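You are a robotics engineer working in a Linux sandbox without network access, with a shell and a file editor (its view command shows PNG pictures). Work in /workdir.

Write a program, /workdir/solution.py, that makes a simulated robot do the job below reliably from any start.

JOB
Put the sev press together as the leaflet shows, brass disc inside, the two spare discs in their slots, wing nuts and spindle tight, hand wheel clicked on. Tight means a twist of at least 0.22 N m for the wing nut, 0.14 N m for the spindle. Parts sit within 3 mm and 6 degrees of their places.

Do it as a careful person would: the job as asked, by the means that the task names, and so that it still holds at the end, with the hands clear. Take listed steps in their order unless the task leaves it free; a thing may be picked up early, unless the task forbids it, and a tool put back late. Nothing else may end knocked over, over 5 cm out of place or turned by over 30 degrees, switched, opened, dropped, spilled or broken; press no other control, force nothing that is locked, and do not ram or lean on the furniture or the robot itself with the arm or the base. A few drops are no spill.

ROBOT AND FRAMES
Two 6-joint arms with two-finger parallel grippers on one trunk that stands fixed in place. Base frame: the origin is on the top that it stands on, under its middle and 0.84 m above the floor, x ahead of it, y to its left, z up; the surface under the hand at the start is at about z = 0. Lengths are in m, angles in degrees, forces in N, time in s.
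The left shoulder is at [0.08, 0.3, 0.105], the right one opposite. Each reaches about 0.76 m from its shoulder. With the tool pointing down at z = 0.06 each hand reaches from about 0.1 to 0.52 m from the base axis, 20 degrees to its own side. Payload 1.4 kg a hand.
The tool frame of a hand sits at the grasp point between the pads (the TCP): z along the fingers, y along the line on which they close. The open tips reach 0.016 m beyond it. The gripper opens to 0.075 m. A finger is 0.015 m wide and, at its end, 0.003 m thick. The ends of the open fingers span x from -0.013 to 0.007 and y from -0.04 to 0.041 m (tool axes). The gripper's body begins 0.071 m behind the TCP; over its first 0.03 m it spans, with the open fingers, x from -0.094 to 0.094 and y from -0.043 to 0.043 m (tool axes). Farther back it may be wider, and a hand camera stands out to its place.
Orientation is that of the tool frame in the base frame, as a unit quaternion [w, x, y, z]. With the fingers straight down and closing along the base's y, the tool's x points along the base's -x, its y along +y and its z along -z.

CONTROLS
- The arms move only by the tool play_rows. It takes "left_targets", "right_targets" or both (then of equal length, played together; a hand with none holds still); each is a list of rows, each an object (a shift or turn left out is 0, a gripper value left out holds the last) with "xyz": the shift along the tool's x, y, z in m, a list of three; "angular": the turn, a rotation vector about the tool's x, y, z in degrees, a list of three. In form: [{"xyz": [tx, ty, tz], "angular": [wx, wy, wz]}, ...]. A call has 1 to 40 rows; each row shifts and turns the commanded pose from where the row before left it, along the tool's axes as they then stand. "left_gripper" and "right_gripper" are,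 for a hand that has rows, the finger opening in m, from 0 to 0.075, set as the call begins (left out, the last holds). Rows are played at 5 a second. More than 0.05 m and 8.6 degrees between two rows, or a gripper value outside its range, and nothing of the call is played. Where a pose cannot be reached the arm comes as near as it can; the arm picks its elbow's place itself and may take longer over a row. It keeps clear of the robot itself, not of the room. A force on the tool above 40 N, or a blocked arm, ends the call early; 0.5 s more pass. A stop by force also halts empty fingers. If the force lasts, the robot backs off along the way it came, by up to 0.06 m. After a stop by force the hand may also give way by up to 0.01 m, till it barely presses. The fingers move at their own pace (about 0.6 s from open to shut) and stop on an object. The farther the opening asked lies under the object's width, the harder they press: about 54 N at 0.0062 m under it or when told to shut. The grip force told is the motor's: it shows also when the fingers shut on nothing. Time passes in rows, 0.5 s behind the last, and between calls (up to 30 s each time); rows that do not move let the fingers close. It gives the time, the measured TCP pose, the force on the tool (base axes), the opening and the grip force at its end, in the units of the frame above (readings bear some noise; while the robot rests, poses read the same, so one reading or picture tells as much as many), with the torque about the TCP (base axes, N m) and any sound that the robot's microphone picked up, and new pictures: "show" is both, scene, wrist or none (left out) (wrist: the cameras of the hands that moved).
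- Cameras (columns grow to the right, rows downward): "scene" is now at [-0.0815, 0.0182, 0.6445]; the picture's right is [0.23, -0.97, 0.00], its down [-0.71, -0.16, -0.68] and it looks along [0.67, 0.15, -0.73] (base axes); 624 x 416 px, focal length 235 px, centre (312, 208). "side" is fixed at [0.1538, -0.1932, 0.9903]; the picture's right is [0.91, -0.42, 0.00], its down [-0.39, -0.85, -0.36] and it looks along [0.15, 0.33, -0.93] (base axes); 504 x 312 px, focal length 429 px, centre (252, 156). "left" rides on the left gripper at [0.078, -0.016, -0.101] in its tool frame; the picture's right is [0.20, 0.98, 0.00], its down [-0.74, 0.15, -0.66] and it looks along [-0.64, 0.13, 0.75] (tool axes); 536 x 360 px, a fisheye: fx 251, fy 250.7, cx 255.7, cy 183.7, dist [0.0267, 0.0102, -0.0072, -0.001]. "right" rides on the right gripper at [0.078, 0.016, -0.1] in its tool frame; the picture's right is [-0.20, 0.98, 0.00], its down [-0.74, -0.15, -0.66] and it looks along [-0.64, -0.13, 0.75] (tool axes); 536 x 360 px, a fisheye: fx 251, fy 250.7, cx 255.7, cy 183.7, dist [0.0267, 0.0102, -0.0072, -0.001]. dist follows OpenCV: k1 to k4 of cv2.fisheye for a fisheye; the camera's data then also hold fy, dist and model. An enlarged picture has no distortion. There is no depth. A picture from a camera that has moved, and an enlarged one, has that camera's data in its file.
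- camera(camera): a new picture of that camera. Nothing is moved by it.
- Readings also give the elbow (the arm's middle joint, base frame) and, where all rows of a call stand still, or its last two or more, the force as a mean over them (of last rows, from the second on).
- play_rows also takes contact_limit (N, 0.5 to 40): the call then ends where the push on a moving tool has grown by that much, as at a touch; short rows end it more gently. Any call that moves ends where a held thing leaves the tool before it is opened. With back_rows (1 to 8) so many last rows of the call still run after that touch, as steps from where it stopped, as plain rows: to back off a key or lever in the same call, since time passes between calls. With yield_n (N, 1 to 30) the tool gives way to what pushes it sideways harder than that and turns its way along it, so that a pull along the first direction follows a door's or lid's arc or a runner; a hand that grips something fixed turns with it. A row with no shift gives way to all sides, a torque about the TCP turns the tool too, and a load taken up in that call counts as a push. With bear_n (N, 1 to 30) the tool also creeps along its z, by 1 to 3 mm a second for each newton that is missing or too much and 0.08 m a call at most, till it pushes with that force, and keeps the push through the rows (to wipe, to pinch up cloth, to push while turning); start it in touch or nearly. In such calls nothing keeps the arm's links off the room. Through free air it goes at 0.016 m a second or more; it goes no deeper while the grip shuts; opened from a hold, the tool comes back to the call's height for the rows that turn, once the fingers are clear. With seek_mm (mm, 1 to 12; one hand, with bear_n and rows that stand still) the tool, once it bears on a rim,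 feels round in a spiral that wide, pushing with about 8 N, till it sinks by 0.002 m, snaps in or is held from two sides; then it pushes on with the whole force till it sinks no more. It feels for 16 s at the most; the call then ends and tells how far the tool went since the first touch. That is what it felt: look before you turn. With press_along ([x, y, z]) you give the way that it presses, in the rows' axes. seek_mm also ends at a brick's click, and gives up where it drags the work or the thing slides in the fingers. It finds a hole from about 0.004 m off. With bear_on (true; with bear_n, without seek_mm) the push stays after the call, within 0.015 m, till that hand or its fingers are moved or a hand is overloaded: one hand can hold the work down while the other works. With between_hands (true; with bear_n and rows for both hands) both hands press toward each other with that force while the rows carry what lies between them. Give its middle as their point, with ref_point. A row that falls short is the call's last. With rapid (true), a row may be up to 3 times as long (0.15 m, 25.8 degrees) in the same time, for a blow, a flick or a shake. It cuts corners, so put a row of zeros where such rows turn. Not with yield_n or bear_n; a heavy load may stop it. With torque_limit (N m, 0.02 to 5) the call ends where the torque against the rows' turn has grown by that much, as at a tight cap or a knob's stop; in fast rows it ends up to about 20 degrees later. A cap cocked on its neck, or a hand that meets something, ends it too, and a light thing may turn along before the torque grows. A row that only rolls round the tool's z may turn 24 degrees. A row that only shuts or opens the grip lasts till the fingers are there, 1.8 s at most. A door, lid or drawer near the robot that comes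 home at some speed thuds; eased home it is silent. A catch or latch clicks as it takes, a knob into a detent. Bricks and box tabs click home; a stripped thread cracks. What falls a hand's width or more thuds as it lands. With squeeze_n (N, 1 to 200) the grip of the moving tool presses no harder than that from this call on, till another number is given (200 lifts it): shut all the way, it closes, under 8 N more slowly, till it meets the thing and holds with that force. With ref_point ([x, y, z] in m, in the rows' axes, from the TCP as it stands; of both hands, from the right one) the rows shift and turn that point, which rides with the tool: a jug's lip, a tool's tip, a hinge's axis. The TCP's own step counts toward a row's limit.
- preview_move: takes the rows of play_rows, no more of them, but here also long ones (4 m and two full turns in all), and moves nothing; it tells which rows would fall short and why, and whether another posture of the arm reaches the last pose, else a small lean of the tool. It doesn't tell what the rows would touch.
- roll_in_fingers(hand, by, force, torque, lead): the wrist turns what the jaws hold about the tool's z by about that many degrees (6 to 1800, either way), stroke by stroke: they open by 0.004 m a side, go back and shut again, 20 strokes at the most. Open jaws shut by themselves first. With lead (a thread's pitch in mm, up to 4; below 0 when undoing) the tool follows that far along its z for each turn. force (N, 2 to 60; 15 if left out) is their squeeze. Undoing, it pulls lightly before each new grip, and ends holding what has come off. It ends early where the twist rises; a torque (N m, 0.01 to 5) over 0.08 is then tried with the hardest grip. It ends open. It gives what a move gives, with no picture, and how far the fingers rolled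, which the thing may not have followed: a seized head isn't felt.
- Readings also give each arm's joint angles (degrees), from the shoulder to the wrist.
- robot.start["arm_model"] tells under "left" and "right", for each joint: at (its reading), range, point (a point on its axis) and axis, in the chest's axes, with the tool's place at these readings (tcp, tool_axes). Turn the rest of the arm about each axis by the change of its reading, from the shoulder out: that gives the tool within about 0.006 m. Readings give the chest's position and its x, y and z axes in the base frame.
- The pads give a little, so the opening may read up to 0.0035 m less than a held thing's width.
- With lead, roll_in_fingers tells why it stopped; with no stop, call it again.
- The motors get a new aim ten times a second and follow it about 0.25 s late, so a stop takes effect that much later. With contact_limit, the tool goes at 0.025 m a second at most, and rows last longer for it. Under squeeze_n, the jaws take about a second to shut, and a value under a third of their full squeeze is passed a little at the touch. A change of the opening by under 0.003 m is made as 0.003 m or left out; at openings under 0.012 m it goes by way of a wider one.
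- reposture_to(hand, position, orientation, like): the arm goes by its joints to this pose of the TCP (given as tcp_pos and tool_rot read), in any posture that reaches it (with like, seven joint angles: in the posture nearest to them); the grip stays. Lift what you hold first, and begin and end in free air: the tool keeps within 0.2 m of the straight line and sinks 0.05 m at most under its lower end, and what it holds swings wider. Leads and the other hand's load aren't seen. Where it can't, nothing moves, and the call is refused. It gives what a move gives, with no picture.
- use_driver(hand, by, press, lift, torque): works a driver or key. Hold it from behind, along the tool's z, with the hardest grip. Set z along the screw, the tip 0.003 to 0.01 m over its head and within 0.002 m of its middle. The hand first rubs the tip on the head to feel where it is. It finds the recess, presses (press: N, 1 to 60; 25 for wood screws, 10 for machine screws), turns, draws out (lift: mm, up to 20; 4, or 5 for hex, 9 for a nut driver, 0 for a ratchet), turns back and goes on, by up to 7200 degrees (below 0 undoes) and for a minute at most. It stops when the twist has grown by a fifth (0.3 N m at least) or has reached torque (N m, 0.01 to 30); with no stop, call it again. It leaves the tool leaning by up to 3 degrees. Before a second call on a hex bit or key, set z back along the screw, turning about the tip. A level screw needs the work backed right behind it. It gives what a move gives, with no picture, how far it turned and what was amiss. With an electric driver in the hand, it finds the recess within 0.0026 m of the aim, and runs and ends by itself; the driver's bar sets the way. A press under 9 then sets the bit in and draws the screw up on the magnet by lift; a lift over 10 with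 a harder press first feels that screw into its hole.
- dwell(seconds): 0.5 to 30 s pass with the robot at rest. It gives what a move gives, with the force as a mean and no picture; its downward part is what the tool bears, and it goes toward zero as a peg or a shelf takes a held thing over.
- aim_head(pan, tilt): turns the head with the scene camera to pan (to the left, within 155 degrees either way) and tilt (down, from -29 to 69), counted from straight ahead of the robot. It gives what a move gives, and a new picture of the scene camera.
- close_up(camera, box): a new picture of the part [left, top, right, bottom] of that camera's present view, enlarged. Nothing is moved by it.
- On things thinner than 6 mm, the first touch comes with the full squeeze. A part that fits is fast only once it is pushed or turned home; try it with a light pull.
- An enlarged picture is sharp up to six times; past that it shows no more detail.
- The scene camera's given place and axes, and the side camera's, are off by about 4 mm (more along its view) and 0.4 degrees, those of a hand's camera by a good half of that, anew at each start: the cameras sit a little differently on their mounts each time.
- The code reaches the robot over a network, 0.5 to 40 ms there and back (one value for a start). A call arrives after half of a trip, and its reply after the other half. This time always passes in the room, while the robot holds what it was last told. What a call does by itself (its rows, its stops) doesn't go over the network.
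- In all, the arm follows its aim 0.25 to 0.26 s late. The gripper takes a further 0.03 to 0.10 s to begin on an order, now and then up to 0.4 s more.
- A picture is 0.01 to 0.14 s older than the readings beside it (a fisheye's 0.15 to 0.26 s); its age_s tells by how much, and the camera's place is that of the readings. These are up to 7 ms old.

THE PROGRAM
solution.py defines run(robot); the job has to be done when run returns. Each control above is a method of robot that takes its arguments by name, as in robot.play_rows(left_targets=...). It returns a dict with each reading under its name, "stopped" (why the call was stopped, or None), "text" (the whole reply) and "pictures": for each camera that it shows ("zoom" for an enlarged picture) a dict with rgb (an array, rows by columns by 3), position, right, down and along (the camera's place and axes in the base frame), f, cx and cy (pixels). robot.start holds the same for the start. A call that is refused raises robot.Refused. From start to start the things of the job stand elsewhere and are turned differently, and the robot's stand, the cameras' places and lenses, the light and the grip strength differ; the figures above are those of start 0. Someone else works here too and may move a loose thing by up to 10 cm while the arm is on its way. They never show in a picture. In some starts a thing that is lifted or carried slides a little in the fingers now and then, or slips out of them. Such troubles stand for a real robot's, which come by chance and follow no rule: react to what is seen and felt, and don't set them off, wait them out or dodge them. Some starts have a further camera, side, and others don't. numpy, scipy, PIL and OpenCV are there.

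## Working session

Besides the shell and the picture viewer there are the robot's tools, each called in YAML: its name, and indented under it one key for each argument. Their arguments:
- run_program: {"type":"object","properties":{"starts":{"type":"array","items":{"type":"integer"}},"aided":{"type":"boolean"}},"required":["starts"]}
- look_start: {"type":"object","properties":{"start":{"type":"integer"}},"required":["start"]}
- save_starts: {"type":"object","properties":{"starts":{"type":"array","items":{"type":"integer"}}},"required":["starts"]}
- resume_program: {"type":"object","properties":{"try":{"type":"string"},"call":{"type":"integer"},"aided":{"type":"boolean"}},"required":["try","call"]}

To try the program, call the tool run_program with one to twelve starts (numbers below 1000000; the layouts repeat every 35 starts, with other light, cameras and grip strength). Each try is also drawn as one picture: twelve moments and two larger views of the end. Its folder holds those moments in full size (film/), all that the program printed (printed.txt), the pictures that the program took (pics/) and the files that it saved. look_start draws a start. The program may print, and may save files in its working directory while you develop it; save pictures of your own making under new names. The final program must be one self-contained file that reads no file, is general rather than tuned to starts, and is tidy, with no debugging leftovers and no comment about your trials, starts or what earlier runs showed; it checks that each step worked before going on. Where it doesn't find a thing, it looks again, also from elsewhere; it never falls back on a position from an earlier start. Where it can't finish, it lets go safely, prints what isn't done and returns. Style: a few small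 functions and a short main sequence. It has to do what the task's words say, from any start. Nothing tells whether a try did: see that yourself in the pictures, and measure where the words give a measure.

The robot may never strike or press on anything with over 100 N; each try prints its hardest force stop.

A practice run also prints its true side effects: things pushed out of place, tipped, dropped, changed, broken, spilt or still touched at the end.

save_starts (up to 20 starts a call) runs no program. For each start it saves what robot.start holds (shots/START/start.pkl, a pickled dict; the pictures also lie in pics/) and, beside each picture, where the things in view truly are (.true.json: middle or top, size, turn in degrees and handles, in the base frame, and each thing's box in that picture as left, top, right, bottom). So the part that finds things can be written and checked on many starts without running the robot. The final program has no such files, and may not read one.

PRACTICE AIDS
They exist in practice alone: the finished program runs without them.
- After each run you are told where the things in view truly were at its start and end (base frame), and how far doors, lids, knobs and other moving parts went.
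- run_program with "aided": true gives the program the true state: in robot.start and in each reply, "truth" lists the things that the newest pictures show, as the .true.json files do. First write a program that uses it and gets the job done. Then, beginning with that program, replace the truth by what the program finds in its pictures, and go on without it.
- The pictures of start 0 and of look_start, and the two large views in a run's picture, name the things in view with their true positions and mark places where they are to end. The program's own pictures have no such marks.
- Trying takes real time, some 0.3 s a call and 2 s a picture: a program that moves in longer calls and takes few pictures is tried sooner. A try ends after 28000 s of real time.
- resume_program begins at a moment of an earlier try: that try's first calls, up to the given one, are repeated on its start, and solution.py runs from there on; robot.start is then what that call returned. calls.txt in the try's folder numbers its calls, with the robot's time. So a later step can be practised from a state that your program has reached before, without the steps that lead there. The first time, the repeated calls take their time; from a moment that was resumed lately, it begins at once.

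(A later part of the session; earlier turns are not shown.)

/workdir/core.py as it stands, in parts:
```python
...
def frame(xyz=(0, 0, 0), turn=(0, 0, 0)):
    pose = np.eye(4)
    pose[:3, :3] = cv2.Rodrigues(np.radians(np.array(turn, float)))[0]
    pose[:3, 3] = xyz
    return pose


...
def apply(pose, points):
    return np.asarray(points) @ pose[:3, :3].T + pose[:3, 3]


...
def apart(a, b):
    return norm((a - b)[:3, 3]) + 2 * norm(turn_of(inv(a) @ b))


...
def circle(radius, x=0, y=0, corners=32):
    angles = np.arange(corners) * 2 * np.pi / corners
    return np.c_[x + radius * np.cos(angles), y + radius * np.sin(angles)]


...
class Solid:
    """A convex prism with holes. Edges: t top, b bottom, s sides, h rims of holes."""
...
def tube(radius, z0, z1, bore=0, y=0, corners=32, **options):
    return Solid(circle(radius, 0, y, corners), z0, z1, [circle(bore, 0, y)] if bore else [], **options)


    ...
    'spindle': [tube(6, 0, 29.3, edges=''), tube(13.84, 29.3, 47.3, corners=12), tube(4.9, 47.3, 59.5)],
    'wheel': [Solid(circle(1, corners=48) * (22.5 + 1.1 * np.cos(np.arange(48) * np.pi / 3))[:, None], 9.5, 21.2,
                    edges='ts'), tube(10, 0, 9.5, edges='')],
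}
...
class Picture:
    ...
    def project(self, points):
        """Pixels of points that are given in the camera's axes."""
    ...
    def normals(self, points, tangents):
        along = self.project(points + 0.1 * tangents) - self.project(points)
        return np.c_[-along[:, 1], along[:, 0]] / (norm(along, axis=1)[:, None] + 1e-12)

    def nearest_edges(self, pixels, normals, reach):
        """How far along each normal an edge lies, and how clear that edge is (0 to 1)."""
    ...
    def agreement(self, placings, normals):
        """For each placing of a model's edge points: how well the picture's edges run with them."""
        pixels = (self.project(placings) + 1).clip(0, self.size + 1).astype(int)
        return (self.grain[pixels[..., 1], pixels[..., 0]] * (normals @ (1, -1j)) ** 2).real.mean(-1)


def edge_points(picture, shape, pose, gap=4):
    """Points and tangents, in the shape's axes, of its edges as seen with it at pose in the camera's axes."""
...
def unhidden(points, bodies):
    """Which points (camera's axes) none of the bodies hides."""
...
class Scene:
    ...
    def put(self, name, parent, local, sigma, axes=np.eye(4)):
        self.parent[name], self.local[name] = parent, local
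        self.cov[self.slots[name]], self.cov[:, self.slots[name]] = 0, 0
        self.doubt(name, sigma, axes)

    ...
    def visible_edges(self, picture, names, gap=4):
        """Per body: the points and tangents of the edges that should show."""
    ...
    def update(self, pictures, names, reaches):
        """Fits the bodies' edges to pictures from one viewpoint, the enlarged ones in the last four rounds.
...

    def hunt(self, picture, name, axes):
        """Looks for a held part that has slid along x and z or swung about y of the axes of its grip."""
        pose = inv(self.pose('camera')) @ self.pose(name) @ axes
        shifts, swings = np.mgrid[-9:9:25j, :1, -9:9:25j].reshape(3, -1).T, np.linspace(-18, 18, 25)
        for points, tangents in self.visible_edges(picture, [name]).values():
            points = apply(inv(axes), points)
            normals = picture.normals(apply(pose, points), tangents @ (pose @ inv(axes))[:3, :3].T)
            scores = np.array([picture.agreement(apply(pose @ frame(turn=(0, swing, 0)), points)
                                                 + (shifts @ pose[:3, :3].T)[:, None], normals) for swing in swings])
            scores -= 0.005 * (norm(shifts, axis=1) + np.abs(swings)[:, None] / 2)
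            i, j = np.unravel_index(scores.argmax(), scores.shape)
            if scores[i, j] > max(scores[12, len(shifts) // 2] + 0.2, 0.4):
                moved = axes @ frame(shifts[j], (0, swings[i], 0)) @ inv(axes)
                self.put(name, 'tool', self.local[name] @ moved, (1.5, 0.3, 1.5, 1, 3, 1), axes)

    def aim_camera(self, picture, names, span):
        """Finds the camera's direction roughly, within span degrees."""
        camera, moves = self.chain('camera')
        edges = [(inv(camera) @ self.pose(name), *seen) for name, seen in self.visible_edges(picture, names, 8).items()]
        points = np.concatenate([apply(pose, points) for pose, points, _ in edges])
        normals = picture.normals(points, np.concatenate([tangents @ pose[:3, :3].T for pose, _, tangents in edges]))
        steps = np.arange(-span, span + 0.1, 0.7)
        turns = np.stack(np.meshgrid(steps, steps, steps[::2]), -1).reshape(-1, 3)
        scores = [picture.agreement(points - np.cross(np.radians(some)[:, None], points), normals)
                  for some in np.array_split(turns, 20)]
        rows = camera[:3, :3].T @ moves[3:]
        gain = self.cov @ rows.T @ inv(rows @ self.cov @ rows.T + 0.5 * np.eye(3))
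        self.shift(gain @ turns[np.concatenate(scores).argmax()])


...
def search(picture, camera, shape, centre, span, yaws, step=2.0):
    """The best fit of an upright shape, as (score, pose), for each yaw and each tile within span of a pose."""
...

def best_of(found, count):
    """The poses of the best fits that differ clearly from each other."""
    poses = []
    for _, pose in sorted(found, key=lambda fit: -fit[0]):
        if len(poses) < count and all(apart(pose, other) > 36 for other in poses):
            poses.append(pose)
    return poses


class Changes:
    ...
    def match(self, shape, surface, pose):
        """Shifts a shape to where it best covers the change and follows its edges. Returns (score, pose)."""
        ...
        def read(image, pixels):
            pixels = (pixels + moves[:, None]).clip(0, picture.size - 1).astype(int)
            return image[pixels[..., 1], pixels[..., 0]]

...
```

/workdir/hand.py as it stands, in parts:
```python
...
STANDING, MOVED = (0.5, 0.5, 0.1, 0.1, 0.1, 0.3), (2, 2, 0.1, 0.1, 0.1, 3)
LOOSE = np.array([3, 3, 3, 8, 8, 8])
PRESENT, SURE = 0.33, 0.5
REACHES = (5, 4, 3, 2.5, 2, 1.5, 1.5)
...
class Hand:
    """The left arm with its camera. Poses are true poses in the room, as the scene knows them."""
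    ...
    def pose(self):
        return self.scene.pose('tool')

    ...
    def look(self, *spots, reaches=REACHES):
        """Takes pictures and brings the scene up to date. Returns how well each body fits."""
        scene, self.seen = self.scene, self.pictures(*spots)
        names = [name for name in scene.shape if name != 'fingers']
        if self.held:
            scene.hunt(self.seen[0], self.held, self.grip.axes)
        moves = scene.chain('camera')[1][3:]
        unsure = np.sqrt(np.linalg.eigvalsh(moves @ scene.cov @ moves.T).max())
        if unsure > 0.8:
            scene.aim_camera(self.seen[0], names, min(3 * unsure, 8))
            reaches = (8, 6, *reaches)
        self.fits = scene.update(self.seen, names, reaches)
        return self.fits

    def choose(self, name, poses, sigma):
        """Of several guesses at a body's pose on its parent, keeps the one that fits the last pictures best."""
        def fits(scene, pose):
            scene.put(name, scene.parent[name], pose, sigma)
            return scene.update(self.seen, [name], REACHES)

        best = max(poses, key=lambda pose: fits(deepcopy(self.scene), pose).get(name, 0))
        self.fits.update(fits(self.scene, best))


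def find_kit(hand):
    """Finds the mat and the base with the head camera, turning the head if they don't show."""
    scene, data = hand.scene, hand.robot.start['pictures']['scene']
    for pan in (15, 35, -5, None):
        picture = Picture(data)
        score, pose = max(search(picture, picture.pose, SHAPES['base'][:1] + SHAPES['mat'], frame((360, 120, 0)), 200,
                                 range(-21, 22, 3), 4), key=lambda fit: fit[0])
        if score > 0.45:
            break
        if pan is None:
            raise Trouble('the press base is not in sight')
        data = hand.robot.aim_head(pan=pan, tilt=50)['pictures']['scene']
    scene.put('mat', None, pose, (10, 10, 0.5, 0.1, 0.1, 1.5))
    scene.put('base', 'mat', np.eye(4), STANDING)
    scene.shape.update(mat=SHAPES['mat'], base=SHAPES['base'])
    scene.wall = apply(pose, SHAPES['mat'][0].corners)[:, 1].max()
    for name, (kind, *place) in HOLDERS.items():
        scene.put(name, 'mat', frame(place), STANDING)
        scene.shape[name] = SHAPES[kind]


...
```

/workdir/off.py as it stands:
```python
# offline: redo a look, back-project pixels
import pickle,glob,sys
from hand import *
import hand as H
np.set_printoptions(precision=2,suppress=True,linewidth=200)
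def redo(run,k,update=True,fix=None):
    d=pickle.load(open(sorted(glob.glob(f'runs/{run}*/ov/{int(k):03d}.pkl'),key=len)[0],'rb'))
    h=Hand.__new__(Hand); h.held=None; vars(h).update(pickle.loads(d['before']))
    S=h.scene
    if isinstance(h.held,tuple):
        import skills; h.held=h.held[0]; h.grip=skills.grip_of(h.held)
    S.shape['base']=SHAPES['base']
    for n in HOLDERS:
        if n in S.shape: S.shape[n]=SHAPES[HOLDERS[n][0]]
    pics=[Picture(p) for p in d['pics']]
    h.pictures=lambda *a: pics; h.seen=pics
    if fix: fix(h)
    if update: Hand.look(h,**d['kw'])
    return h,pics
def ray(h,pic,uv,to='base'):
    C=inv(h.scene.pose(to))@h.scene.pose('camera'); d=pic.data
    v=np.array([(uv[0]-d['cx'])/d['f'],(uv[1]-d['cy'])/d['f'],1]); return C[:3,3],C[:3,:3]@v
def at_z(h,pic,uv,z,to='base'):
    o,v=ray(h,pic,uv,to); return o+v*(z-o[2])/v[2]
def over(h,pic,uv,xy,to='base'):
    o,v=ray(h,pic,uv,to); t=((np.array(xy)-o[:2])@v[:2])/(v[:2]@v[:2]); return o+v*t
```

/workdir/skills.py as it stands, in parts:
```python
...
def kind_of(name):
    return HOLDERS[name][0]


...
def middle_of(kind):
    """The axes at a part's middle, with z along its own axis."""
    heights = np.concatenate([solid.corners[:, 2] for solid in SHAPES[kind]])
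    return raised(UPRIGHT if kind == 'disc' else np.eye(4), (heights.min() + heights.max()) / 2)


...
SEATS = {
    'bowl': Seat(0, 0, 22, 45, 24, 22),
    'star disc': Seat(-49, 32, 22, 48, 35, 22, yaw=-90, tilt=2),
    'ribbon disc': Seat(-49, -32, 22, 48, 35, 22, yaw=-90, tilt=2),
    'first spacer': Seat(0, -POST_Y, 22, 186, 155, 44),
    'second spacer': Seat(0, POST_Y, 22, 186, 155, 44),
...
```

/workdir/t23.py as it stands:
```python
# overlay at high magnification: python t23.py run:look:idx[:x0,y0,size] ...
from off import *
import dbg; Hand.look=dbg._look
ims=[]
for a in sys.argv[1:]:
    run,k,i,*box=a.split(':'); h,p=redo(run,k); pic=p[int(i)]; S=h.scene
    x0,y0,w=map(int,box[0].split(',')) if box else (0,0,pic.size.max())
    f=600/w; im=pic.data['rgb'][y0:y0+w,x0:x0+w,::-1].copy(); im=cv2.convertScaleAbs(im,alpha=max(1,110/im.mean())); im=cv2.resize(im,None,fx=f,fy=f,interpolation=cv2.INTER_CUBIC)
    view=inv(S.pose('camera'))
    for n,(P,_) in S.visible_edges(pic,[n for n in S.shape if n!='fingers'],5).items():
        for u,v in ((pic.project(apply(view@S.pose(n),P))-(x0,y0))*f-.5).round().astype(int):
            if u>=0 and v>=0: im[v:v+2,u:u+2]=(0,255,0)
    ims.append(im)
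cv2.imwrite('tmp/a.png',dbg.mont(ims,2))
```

View /workdir/tmp/a.png

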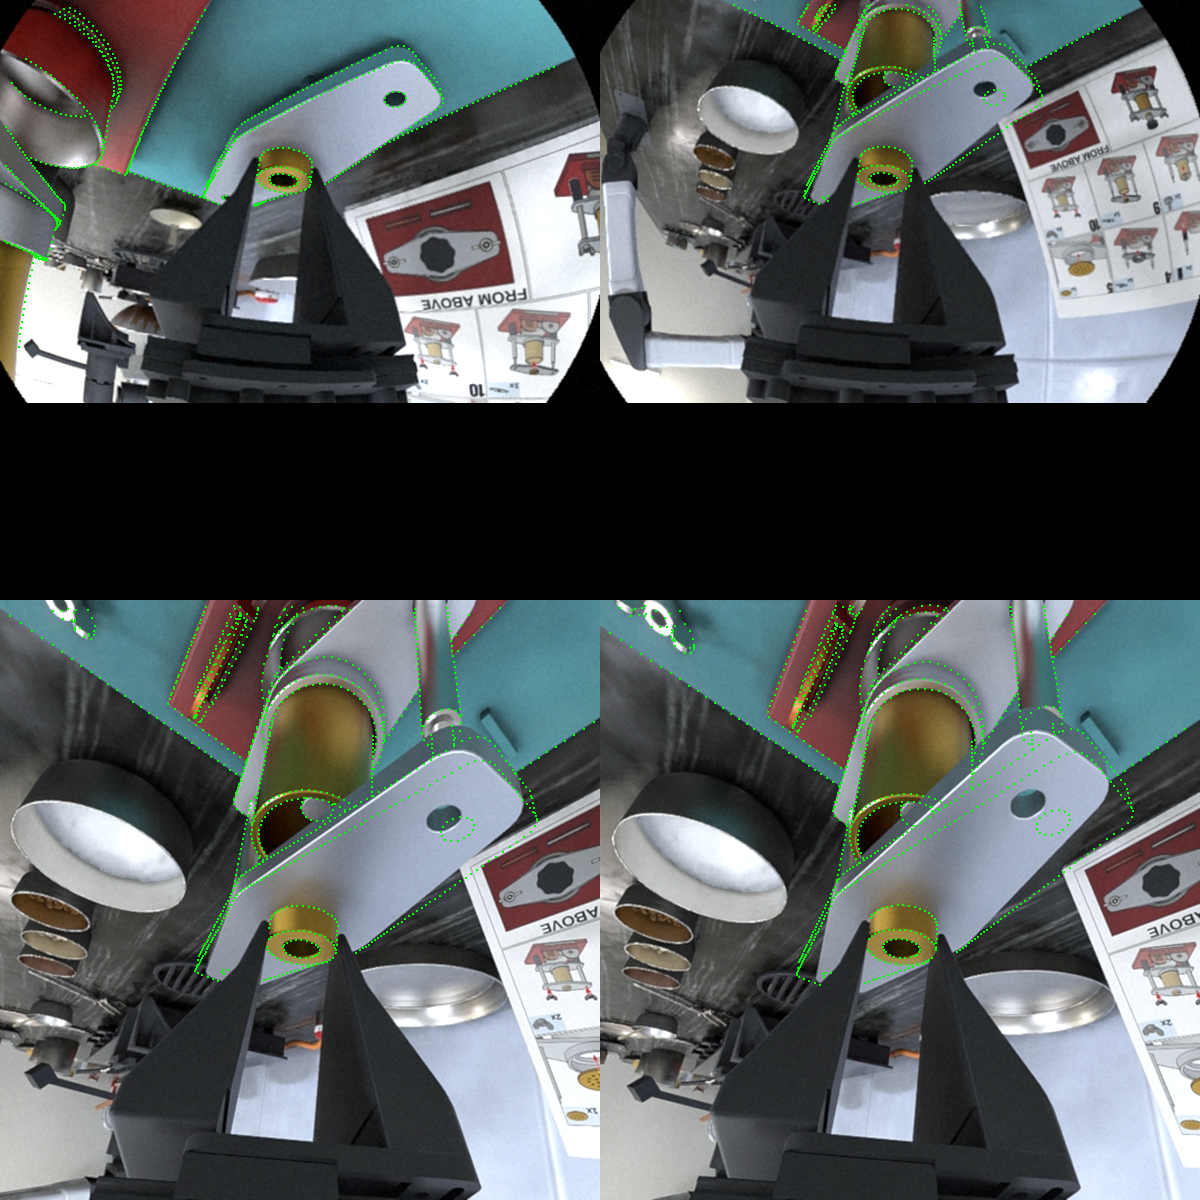

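```bash
cd /workdir
cat > t47.py <<'E'
import glob,re,collections,numpy as np
D=collections.defaultdict(list)
for f in glob.glob('runs/02[89]_*/trace.txt')+glob.glob('runs/03[378]_*/trace.txt'):
    for l in open(f):
        m=re.match(r'\s+look (\d+) (\w+) (.*) fit ([\d.]+) ',l)
        if m:
            who={'pick':'grasp','insert':'carry','bring':'carry','dip':'carry'}.get(m[2],m[2])
            if who=='grasp' and 'inhand' not in l: who='see'
            D[m[3].split()[-1] if 'brass' not in m[3] else 'brass',who].append((float(m[4]),f[5:-10]+':'+m[1]))
for n in sorted({k[0] for k in D}):
    print(n.ljust(8),*[f"{w}: {np.round(np.percentile([v[0] for v in D[n,w]],[0,3,10,50])*100).astype(int)}" for w in ('see','grasp','carry','check_seat','follow_screw') if D[n,w]])
    print('     low checks',sorted(D[n,'check_seat'])[:3])
E
python t47.py | grep -v '\[\]$'; sed -n '/===== wheel/,$p' runs/038_start33/trace.txt | cut -c1-150 | grep -v approach | sed -n '8,34p'
```

```text
barrel   see: [73 75 79 83] grasp: [69 69 74 76] carry: [77 79 82 85] check_seat: [78 83 86 90]
     low checks [(0.78, '037_start5:72'), (0.85, '038_start30:81'), (0.85, '038_start34:69')]
bowl     see: [59 69 81 86] grasp: [72 75 79 87] carry: [86 88 89 91] check_seat: [53 79 81 86]
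     low checks [(0.53, '029_start7:11'), (0.8, '029_start25:11'), (0.81, '029_start20:12')]
brass    see: [46 66 69 76] grasp: [92 92 93 95] carry: [85 88 90 94] check_seat: [29 35 47 82]
     low checks [(0.29, '028_start16:53'), (0.36, '029_start27:54'), (0.42, '038_start29:53')]
bridge   see: [76 76 79 82] grasp: [79 80 82 84] carry: [31 32 36 81] check_seat: [15 29 75 79]
     low checks [(0.15, '038_start31:87'), (0.34, '038_start31:89'), (0.75, '028_start6:82')]
cradle   see: [45 48 77 84] grasp: [65 73 76 80] carry: [70 71 75 77] check_seat: [76 77 79 81]
     low checks [(0.76, '029_start20:48'), (0.77, '037_start9:37'), (0.78, '038_start32:54')]
disc     see: [75 76 78 82] grasp: [73 75 77 81] carry: [62 67 74 90] check_seat: [36 38 65 71]
     low checks [(0.36, '038_start31:25'), (0.36, '038_start32:32'), (0.38, '038_start37:18')]
nut      see: [55 59 62 65] grasp: [60 65 67 73] carry: [72 73 74 78] follow_screw: [34 45 69 74]
piston   see: [76 77 78 80] grasp: [75 76 77 78] carry: [82 83 83 85] check_seat: [78 82 88 94]
     low checks [(0.78, '038_start33:75'), (0.84, '029_start21:75'), (0.86, '028_start11:74')]
ring     see: [89 89 91 92] grasp: [38 62 76 91] carry: [37 70 87 90] check_seat: [37 47 51 65]
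     low checks [(0.37, '029_start23:60'), (0.5, '029_start25:67'), (0.51, '028_start13:69')]
spacer   see: [64 70 73 80] grasp: [59 71 78 83] carry: [61 66 73 79] check_seat: [72 76 79 83]
     low checks [(0.72, '037_start1:23'), (0.73, '029_start20:41'), (0.75, '029_start26:39')]
spindle  see: [16 64 67 72] grasp: [64 64 65 68] carry: [67 68 70 72] follow_screw: [25 29 33 70]
wheel    see: [69 70 75 88] grasp: [52 52 54 61] carry: [15 19 47 55] check_seat: [56 59 64 68]
     low checks [(0.56, '038_start34:183'), (0.63, '028_start6:182'), (0.65, '033_start27:182')]
#928 t1148 grasp n0 tool [-129.9 42.0 30.3 -13.2 149.5 4.0] miss  w43.8/30 F[0.2 0.3 -0.2] Tz-0.01   
   look 179 grasp wheel fit 0.60 base 0.69 at [-126.2 42.6 8.1 -0.0 0.1 45.4] inhand [-0.2 -0.0 -1.8 0.1 -0.0 -0.4]
#931 t1150 bring n4 wheel [-127.0 44.0 51.0 0.6 0.1 45.5] miss [-0.7 1.3 -2.2] w43.5/28 F[-0.2 0.3 -0.4] Tz0.01   
#932 t1153 travel n10 wheel [-1.8 0.5 221.0 -0.2 -0.3 0.3] miss [-2.0 0.4 2.9] w43.5/27 F[-0.9 -0.3 -1.6] Tz0.0   
   look 180 bring wheel fit 0.18 base 0.51 at [-4.2 1.6 213.7 10.2 15.2 0.1] inhand [1.2 -0.1 6.6 0.5 18.8 -0.6]
#940 t1158 insert n1 wheel [0.7 -0.5 212.7 0.1 -0.0 -0.2] miss [0.7 -0.4 0.7] w43.5/27 F[1.8 -2.1 0.7] Tz0.02   
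   look 181 insert wheel fit 0.15 base 0.53 at [0.5 0.2 212.8 0.2 0.1 0.0] inhand [1.2 -0.0 6.6 0.5 18.8 -0.5]
#951 t1165 press_in n6 wheel [7.1 -5.4 209.5 -2.5 -2.5 0.3] miss [6.4 -4.3 10.7] w43.5/28 F[-2.7 1.4 6.1] Tz0.01   
#952 t1169 press_in n17 wheel [10.8 -10.3 209.3 -3.1 -2.9 0.2] miss [10.3 -8.5 10.4] w43.5/28 F[-0.5 -0.1 5.1] Tz0.01   
#953 t1170 insert n3 wheel [10.0 -9.4 209.3 -1.2 -1.1 0.1] miss [10.3 -7.9 -3.0] w43.5/28 F[-0.3 0.0 0.3] Tz-0.01   
   look 182 insert wheel fit 0.70 base 0.50 at [11.1 -10.1 203.3 5.2 8.1 -0.0] inhand [3.8 -0.3 14.0 0.4 30.0 -0.5]
#964 t1179 press_in n7 wheel [2.5 -2.4 197.7 -0.4 -0.5 0.1] miss [2.4 -1.6 6.4] w43.5/28 F[0.8 -0.6 1.0] Tz-0.05   
#965 t1180 insert n1 wheel [3.0 -2.3 197.8 -1.1 -1.1 0.1] miss [2.6 -1.5 7.3] w43.5/28 F[0.4 -0.6 2.2] Tz0.06   
#966 t1180 click_on n0 wheel [3.0 -2.3 197.8 -1.1 -1.1 0.1] miss  w43.5/51 F[-0.3 -0.4 1.7] Tz0.0   
#967 t1184 click_on n15 wheel [1.8 -2.4 195.9 -1.0 -1.0 -0.1] miss [24.1 -20.4 57.1] w43.5/51 F[0.8 0.0 8.0] Tz0.02   
#968 t1187 click_on n9 wheel [1.7 -1.1 193.4 -0.5 -0.6 0.2] miss [39.7 -32.4 80.1] w43.5/51 F[0.5 -0.3 11.6] Tz-0.01   
#969 t1189 click_on n9 wheel [1.5 -1.5 189.5 -0.3 -0.1 0.2] miss [57.1 -47.4 98.6] w43.5/52 F[2.4 -1.1 13.3] Tz0.02   
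#970 t1192 click_on n9 wheel [1.2 0.0 185.8 0.5 0.2 0.4] miss [75.5 -62.1 114.0] w43.5/52 F[1.6 -0.5 17.9] Tz0.04   
#971 t1194 click_on n9 wheel [1.4 0.7 184.7 0.7 0.1 0.6] miss [95.2 -78.2 128.4] w43.5/51 F[1.9 -1.9 21.6] Tz0.01   
#972 t1196 click_on n9 wheel [3.7 -2.9 197.5 -1.5 -1.2 0.8] miss [117.4 -97.7 152.3] w43.5/51 F[-4.0 2.1 3.3] Tz0.02 stopped in row 8 (left hand): the
#974 t1206 click_on n61 wheel [2.4 -1.7 196.8 -1.0 1.0 0.5] miss [138.0 -114.4 160.3] w43.5/50 F[-1.9 2.5 2.1] Tz0.02 stopped in row 4 (left hand): th
#976 t1216 click_on n67 wheel [1.7 -2.5 194.7 -0.4 2.2 0.4] miss [158.8 -133.2 163.1] w43.5/51 F[1.7 -1.8 0.5] Tz0.06 stopped in row 4 (left hand): th
#977 t1225 click_on n72 wheel [-9.2 -3.1 204.0 -0.4 3.2 -1.6] miss [169.5 -151.5 173.4] w43.2/49 F[1.8 -0.6 1.7] Tz0.03 stopped in row 40 (left hand):
#978 t1227 click_on n2 wheel [-9.2 1.4 203.3 -1.0 0.2 -1.4] miss [-11.5 3.0 5.8] w43.2/50 F[-2.0 1.1 3.2] Tz-0.02   
#979 t1228 click_on n3 wheel [-12.8 8.1 203.2 2.6 2.8 -1.2] miss [-11.6 5.8 -13.7] w43.2/50 F[-0.4 -0.2 -1.0] Tz0.01   
#980 t1232 travel n13 wheel [-124.1 43.9 54.7 0.2 -0.4 45.9] miss [2.2 1.9 1.9] w43.2/49 F[0.2 0.9 -0.6] Tz-0.03   
   look 183 set_down wheel fit 0.32 base 0.63 at [-121.8 41.3 55.3 -0.6 0.1 45.1] inhand [3.8 -0.3 14.0 0.4 30.0 -0.5]
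```

```bash
cd /workdir
python t23.py 038_start33:180:1 038_start33:182:1 038_start31:25:1 038_start37:18:1 && python -c "
import cv2; a=cv2.imread('tmp/a.png'); cv2.imwrite('tmp/a.png',cv2.resize(a,None,fx=.8,fy=.8,interpolation=cv2.INTER_AREA))"; sed -n '/===== ribbon/,/DONE ribbon/p' runs/038_start31/trace.txt | cut -c1-150 | tail -12
```

```text
#116 t100 insert n1 ribbon disc [-48.3 -32.6 42.3 1.7 -1.6 -90.1] miss [0.6 -0.6 -0.7] w2.4/31 F[0.2 -1.3 -0.4] Tz0.0   
   look 24 insert ribbon disc fit 0.70 base 0.73 at [-47.6 -32.3 42.6 2.0 -1.6 -90.0] inhand [-0.9 -0.4 -2.0 0.6 -0.7 1.0]
#120 t101 approach n1 ribbon disc [-49.5 -31.4 38.6 2.0 -1.4 -90.0] miss [-0.5 0.5 -0.6] w2.4/31 F[0.6 0.2 -0.3] Tz-0.01   
#121 t102 approach n1 ribbon disc [-48.7 -31.7 38.7 2.0 -1.5 -90.0] miss [0.3 0.3 1.1] w2.4/32 F[-0.1 0.2 0.0] Tz0.02   
#122 t102 approach n1 ribbon disc [-49.0 -31.8 37.6 2.0 -1.5 -90.0] miss [-0.0 0.2 -0.1] w2.4/31 F[0.6 0.0 -0.1] Tz0.0   
#123 t104 press_in n6 ribbon disc [-49.0 -31.9 27.2 2.0 -1.8 -90.0] miss [-0.1 0.0 1.6] w2.4/31 F[0.0 -0.5 0.0] Tz-0.01   
#124 t105 insert n1 ribbon disc [-48.7 -31.4 22.0 1.8 -1.9 -89.8] miss [0.0 0.6 3.0] w2.4/31 F[-0.6 -1.2 1.9] Tz0.0   
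#125 t106 release n1 ribbon disc [-49.5 -32.4 22.1 2.0 -2.3 -89.9] miss [-1.1 -0.7 0.1] w2.4/31 F[-2.1 1.2 -0.7] Tz0.04   
#126 t108 release n0 tool [-50.6 -30.5 68.3 124.7 127.1 4.0] miss  w11.2/0 F[0.1 -0.2 0.3] Tz-0.01   
#127 t109 release n4 tool [-52.1 -30.2 92.2 124.5 127.1 4.2] miss [-0.0 0.4 -1.0] w11.2/0 F[0.5 -0.2 -0.8] Tz0.01   
   look 25 check_seat ribbon disc fit 0.36 base 0.71 at [-49.2 -30.9 21.9 -0.1 -1.7 -90.1] 
DONE ribbon disc #129 t109 [-49.2 -30.9 21.9 -0.1 -1.7 -90.1] 0.36
```

View /workdir/tmp/a.png

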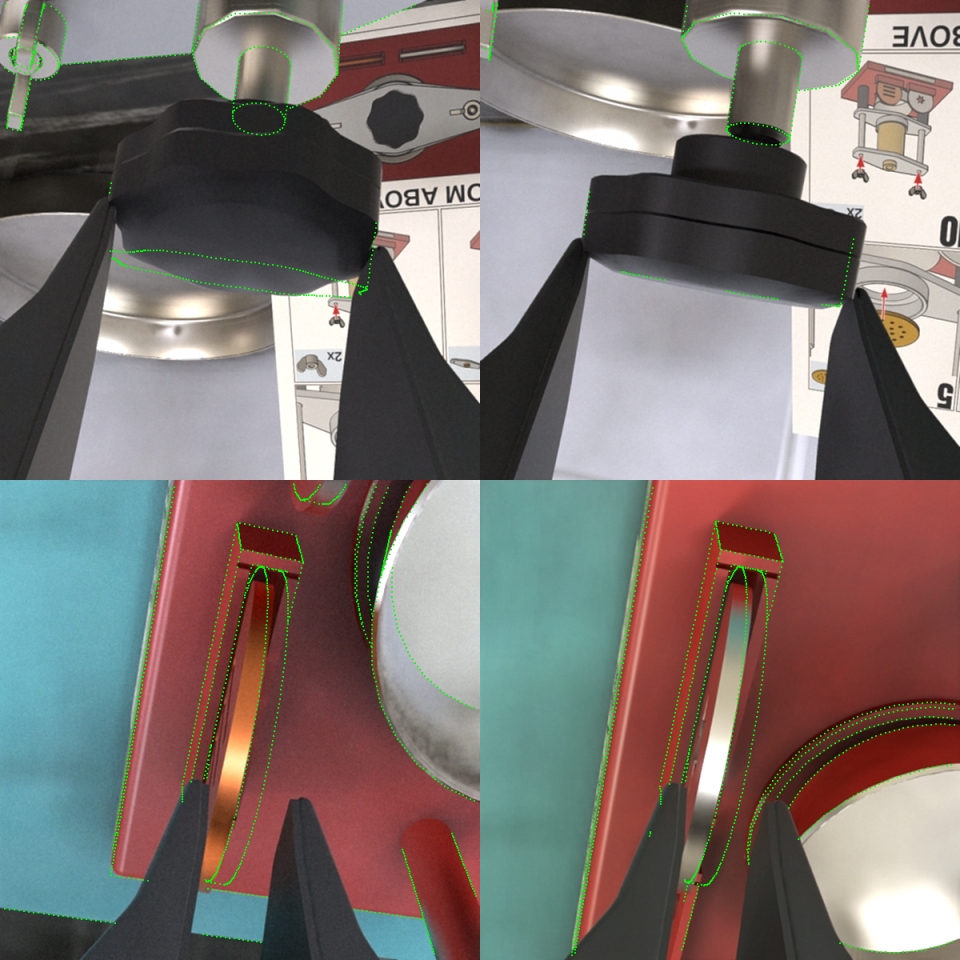

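```bash
cd /workdir
cat off.py; python t23.py 038_start33:179:1 038_start34:181:1 && python -c "
import cv2; a=cv2.imread('tmp/a.png'); cv2.imwrite('tmp/a.png',a[100:500])"; grep -h " release n1 " runs/038*/trace.txt runs/037*/trace.txt | python -c "
import sys,re,collections
D=collections.defaultdict(list)
for l in sys.stdin:
    m=re.search(r'release n1 (.*?) \[\S+ \S+ (\S+)',l); D[m[1]].append(float(m[2]))
for k,v in D.items(): print(k,sorted(v)[0],sorted(v)[-2:],end='; ')"
```

```text
# offline: redo a look, back-project pixels
import pickle,glob,sys
from hand import *
import hand as H
np.set_printoptions(precision=2,suppress=True,linewidth=200)
def redo(run,k,update=True,fix=None):
    d=pickle.load(open(sorted(glob.glob(f'runs/{run}*/ov/{int(k):03d}.pkl'),key=len)[0],'rb'))
    h=Hand.__new__(Hand); h.held=None; vars(h).update(pickle.loads(d['before']))
    S=h.scene
    if isinstance(h.held,tuple):
        import skills; h.held=h.held[0]; h.grip=skills.grip_of(h.held)
    S.shape['base']=SHAPES['base']
    for n in HOLDERS:
        if n in S.shape: S.shape[n]=SHAPES[HOLDERS[n][0]]
    pics=[Picture(p) for p in d['pics']]
    h.pictures=lambda *a: pics; h.seen=pics
    if fix: fix(h)
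    if update: Hand.look(h,**d['kw'])
    return h,pics
def ray(h,pic,uv,to='base'):
    C=inv(h.scene.pose(to))@h.scene.pose('camera'); d=pic.data
    v=np.array([(uv[0]-d['cx'])/d['f'],(uv[1]-d['cy'])/d['f'],1]); return C[:3,3],C[:3,:3]@v
def at_z(h,pic,uv,z,to='base'):
    o,v=ray(h,pic,uv,to); return o+v*(z-o[2])/v[2]
def over(h,pic,uv,xy,to='base'):
    o,v=ray(h,pic,uv,to); t=((np.array(xy)-o[:2])@v[:2])/(v[:2]@v[:2]); return o+v*t
bowl 21.5 [23.2, 23.2]; star disc 22.0 [24.3, 26.9]; ribbon disc 22.1 [23.9, 24.4]; first spacer 17.1 [45.7, 81.7]; second spacer 40.3 [43.8, 43.9]; cradle 71.7 [73.2, 74.0]; brass disc 94.8 [96.8, 97.2]; ring 91.1 [94.9, 95.2]; barrel 84.7 [86.1, 87.2]; piston 93.0 [98.4, 98.6]; bridge 155.0 [156.4, 166.2]; wheel 10.6 [191.3, 191.3]; 
```

View /workdir/tmp/a.png

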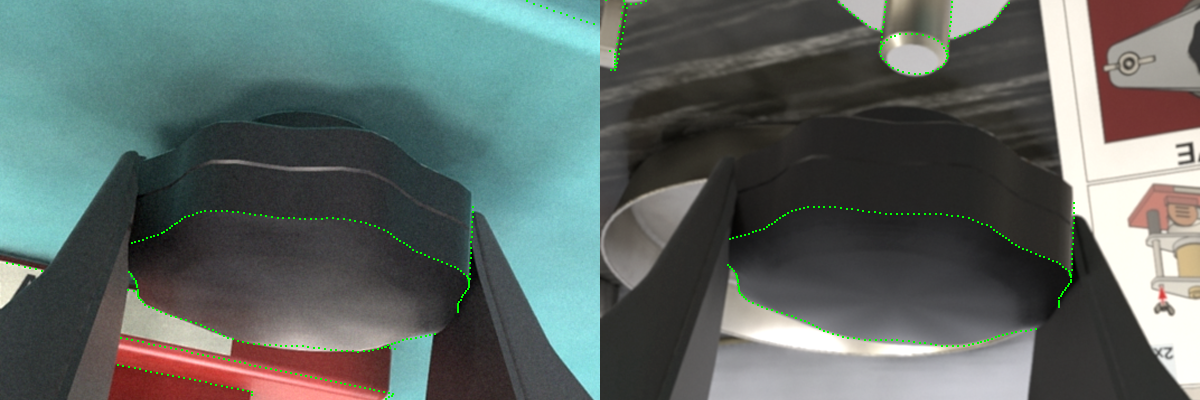

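```bash
cd /workdir && cat > t48.py <<'E'
from off import *
import dbg,re; Hand.look=dbg._look
L=[]
for f in sorted(glob.glob('runs/038*/trace.txt')):
    for l in open(f):
        m=re.match(r'\s+look (\d+) (\w+) wheel fit ([\d.]+)',l)
        if m and float(m[3])>.55 and m[2] in('grasp','check_seat','bring'): L.append((f.split('/')[1],m[1]))
D=[]
for run,k in L[::2]:
    h,p=redo(run,k); S=h.scene; D.append((p[1],inv(S.pose('camera'))@S.pose('wheel'),(S.shape['fingers'],inv(S.local['camera']))))
print(len(D))
def lob(r,a): return circle(1,corners=48)*(r+a*np.cos(np.arange(48)*np.pi/3))[:,None]
def score(solid,others):
    tot=[]
    for pic,T,f in D:
        P,t=edge_points(pic,[solid],T); X=apply(T,P); ok=unhidden(X,[([solid]+others,T),f])
        if ok.sum()<6: continue
        miss,clear=pic.nearest_edges(pic.project(X[ok]),pic.normals(X[ok],t[ok]@T[:3,:3].T),3); tot+=list(clear*np.exp(-.5*(miss/1.5)**2))
    return np.mean(tot)
for z in np.arange(7.5,12.1,.75): print(z,*[f'{score(Solid(lob(r,1.1),z,21.2,edges="b"),[]):.2f}' for r in (21,21.5,22,22.5,23,23.5)])
top=Solid(lob(22.5,1.1),9.5,21.2)
for z in (0,.7,1.4): print('hub',z,*[f'{score(tube(r,z,9.5,edges="bs"),[top]):.2f}' for r in (9,9.5,10,10.5,11,11.5,12,12.5,13)])
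E
python t48.py
```

```text
21
7.5 0.27 0.18 0.11 0.08 0.06 0.06
8.25 0.45 0.39 0.20 0.13 0.08 0.06
9.0 0.17 0.45 0.66 0.24 0.10 0.10
9.75 0.01 0.02 0.17 0.90 0.28 0.13
10.5 0.01 0.01 0.03 0.17 0.44 0.46
11.25 0.02 0.01 0.03 0.14 0.12 0.22
12.0 0.07 0.02 0.03 0.14 0.09 0.12
hub 0 0.19 0.39 0.79 0.56 0.25 0.20 0.12 0.09 0.13
hub 0.7 0.23 0.20 0.20 0.37 0.79 0.51 0.25 0.19 0.13
hub 1.4 0.61 0.38 0.27 0.22 0.22 0.34 0.78 0.49 0.25
```

```bash
cd /workdir && python - <<'E'
def edit(path):
    global s
    s=open(path).read()
def rep(a,b,n=1):
    global s
    assert s.count(a)>=1,a
    assert n==0 or s.count(a)==n,(a,s.count(a))
    s=s.replace(a,b)
def swap(first,nxt,text):
    global s
    a=s.index(first); b=s.index(nxt,a); s=s[:a]+text+s[b:]
edit('core.py')
rep("""[:, None], 9.5, 21.2,
                    edges='ts'), tube(10, 0, 9.5, edges='')],""","""[:, None], 9.75, 21.2),
              tube(10, 0, 9.75, edges='bs')],""")
swap("    def hunt(","    def aim_camera(",'''    def slides(self, picture, name, axes):
        """Likely poses of a held part that has slid along x and z or swung about y of the axes of its grip."""
        pose = inv(self.pose('camera')) @ self.pose(name) @ axes
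        shifts = np.mgrid[-9:9:25j, :1, -9:9:25j].reshape(3, -1).T
        for points, tangents in self.visible_edges(picture, [name]).values():
            points = apply(inv(axes), points)
            normals = picture.normals(apply(pose, points), tangents @ (pose @ inv(axes))[:3, :3].T)
            for turn in product([0], np.linspace(-18, 18, 25), range(-12, 13, 4)):
                scores = picture.agreement(apply(pose @ frame(turn=turn), points) + (shifts @ pose[:3, :3].T)[:, None], normals)
                scores -= 0.005 * (norm(shifts, axis=1) + norm(turn) / 2)
                yield scores.max(), self.local[name] @ axes @ frame(shifts[scores.argmax()], turn) @ inv(axes)

''')
rep("def best_of(found, count):","def best_of(found, count, gap=36):")
rep("apart(pose, other) > 36","apart(pose, other) > gap")
open('core.py','w').write(s)
edit('hand.py')
rep("""        if self.held:
            scene.hunt(self.seen[0], self.held, self.grip.axes)
""","""        if self.held:
            self.follow_held()
""")
swap("    def choose(","def find_kit(",'''    def trial(self, name, pose, sigma, axes=np.eye(4)):
        """How well a guess at a body's pose on its parent can be fitted to the last pictures, and the fitted pose."""
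        scene = deepcopy(self.scene)
        scene.put(name, scene.parent[name], pose, sigma, axes)
        return scene.update(self.seen, [name], REACHES).get(name, 0), scene.local[name]

    def choose(self, name, poses, sigma):
        """Of several guesses at a body's pose on its parent, keeps the one that fits best."""
        self.fits[name], pose = max((self.trial(name, pose, sigma) for pose in poses), key=lambda tried: tried[0])
        self.scene.put(name, self.scene.parent[name], pose, sigma)

    def follow_held(self):
        """Where the held part fits poorly, tries whether it has moved in the fingers."""
        scene, name, axes = self.scene, self.held, self.grip.axes
        usual = deepcopy(scene).update(self.seen, [name], REACHES).get(name, 0)
        if usual < 0.7:
            guesses = [scene.local[name], *best_of(scene.slides(self.seen[0], name, axes), 8, 9)]
            tried = [self.trial(name, pose, SLID, axes) for pose in guesses]
            fit, pose = max(tried, key=lambda item: item[0] - 0.003 * apart(item[1], guesses[0]))
            if fit > max(usual + 0.1, SURE):
                scene.put(name, 'tool', pose, SLID / 2, axes)


''')
rep("LOOSE = np.array([3, 3, 3, 8, 8, 8])","SLID, LOOSE = np.array([1.5, 0.4, 1.5, 1.5, 3, 3]), np.array([3, 3, 3, 8, 8, 8])")
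open('hand.py','w').write(s)
E
grep -n "choose(" skills.py
cat > t49.py <<'E'
# synthetic slides: perturb the state of real looks and see whether the tracker comes back
from off import *
import dbg,re,time,collections,skills; Hand.look=dbg._look
L=collections.defaultdict(list)
for f in sorted(glob.glob('runs/038*/trace.txt')):
    for l in open(f):
        m=re.match(r'\s+look (\d+) bring (.*) fit ([\d.]+)',l)
        if m: L[skills.kind_of(m[2])].append((f.split('/')[1],m[1]))
R=np.random.default_rng(0)
for kind in sys.argv[1:]:
    out=[]; t=time.time()
    for run,k in L[kind][:10]:
        h,_=redo(run,k); n=h.held; true=h.scene.local[n]; f0=h.fits.get(n,0); ax=h.grip.axes
        if f0<.6: out.append(f'LOW{run[-2:]}:{f0:.2f}')
        mv=frame((R.uniform(-3,3),0,R.uniform(0,6)),(0,R.uniform(-10,10),R.uniform(-9,9)*(kind in('bridge','nut','wheel','spindle'))))
        def fix(h): h.scene.local[n]=h.scene.local[n]@ax@mv@inv(ax)
        h,_=redo(run,k,fix=fix); E=inv(true)@h.scene.local[n]; K=skills.SEATS[n].keys
        e=norm(apply(E,K)-K,axis=1).max() if kind in skills.LONG else norm((inv(skills.middle_of(kind))@E@skills.middle_of(kind))[:3,3])
        out.append(f"{e:.1f}/{np.degrees(np.arccos(min(1,(inv(skills.middle_of(kind))@E@skills.middle_of(kind))[2,2]))):.0f}({h.fits.get(n,0)*100:.0f}/{f0*100:.0f})")
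    print(kind,f'{(time.time()-t)/10:.0f}s',*out,flush=True)
E
(OMP_NUM_THREADS=1 timeout 570 python t49.py bridge wheel cradle nut spindle bowl > tmp/a.txt 2>&1 & OMP_NUM_THREADS=1 timeout 570 python t49.py disc spacer 'brass disc' ring barrel piston > tmp/b.txt 2>&1; wait); cat tmp/a.txt tmp/b.txt
```

```text
532:        hand.choose(name, [expected @ spin(lag) for lag in range(0, 40, 8)], THREADED)
534:        hand.choose(name, [raised(expected, rise) @ spin(lag) for rise in range(-8, 9, 2) for lag in (0, 12, 24)], THREADED)
bridge 4s 0.0/0(82/82) 0.0/0(82/82) 0.1/0(84/84) 0.0/0(78/78) 0.1/0(80/79) 1.6/1(77/81) 0.1/0(77/78) 0.0/0(84/84) 0.1/0(80/80) 0.1/0(82/81)
wheel 3s 0.2/0(56/61) 0.0/0(63/63) 0.1/0(64/64) 0.0/0(60/60) LOW33:0.11 4.7/6(13/11) 0.0/0(64/64) LOW34:0.53 0.0/0(53/53) 0.0/0(65/64) LOW36:0.58 0.0/0(58/58) 0.1/0(62/62)
cradle 5s 0.1/0(78/78) 0.1/0(81/81) 0.1/0(80/80) 0.1/0(78/78) 0.4/0(75/75) 0.1/0(78/78) 3.3/1(64/70) 0.1/0(80/80) 0.2/0(75/74) 0.1/0(77/78)
nut 2s 1.1/1(77/77) 1.2/2(77/77) 2.1/2(76/76) 0.8/0(79/77) 1.1/1(77/78) 0.9/1(79/79) 1.3/1(75/76) 0.2/0(77/77) 1.4/1(74/74) 1.2/1(78/78)
spindle 2s 0.9/0(70/68) 0.3/0(75/75) 0.3/0(72/72) 0.3/0(70/70) 0.2/0(71/70) 0.5/0(71/71) 0.8/1(61/67) 0.3/0(72/72) 0.5/0(71/71) 0.3/0(75/71)
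bowl 2s 0.2/0(90/90) 0.1/0(92/92) 0.1/0(92/92) 0.1/0(91/91) 0.0/0(87/87) 0.0/0(92/92) 0.1/0(90/90) 0.0/0(90/90) 0.1/0(89/89) 0.7/0(90/93)
disc 1s 0.6/0(89/88) 4.0/1(86/75) 2.9/0(91/72) 0.1/0(81/81) 2.3/1(70/89) 1.5/0(82/86) 2.5/0(95/94) 3.1/1(87/79) 4.2/0(94/94) 5.1/0(88/91)
spacer 1s 0.1/0(73/73) 0.1/0(87/87) 0.1/0(74/74) 0.7/0(86/85) 2.3/2(77/75) 0.2/0(86/87) 0.2/0(80/82) 0.3/0(80/82) 0.2/0(78/79) 0.8/12(67/85)
brass disc 2s 0.5/0(93/93) 0.1/0(96/96) 0.6/0(94/94) 0.2/0(94/94) 0.3/0(94/95) 0.2/0(95/95) 0.7/0(89/89) 0.2/0(96/96) 0.1/0(93/93) 0.3/0(94/94)
ring 3s 0.2/0(89/89) 0.2/0(91/91) 0.5/0(89/91) 0.1/0(88/88) 0.1/0(88/88) 0.2/0(89/89) 0.2/0(85/86) 0.2/0(91/91) 0.2/0(88/88) 0.0/0(90/90)
barrel 3s 0.2/0(83/83) 0.0/0(85/85) 0.1/0(87/87) 0.0/0(85/85) 0.0/0(80/80) 0.0/0(85/85) 0.0/0(78/78) 0.1/0(85/85) 0.1/0(83/82) 0.0/0(82/82)
piston 2s 0.2/0(85/85) 0.3/0(85/84) 0.0/0(86/85) 0.0/0(84/84) 0.0/0(84/84) 0.0/0(85/84) 0.2/0(83/83) 0.1/0(86/87) 0.0/0(84/84) 0.7/0(82/85)
```

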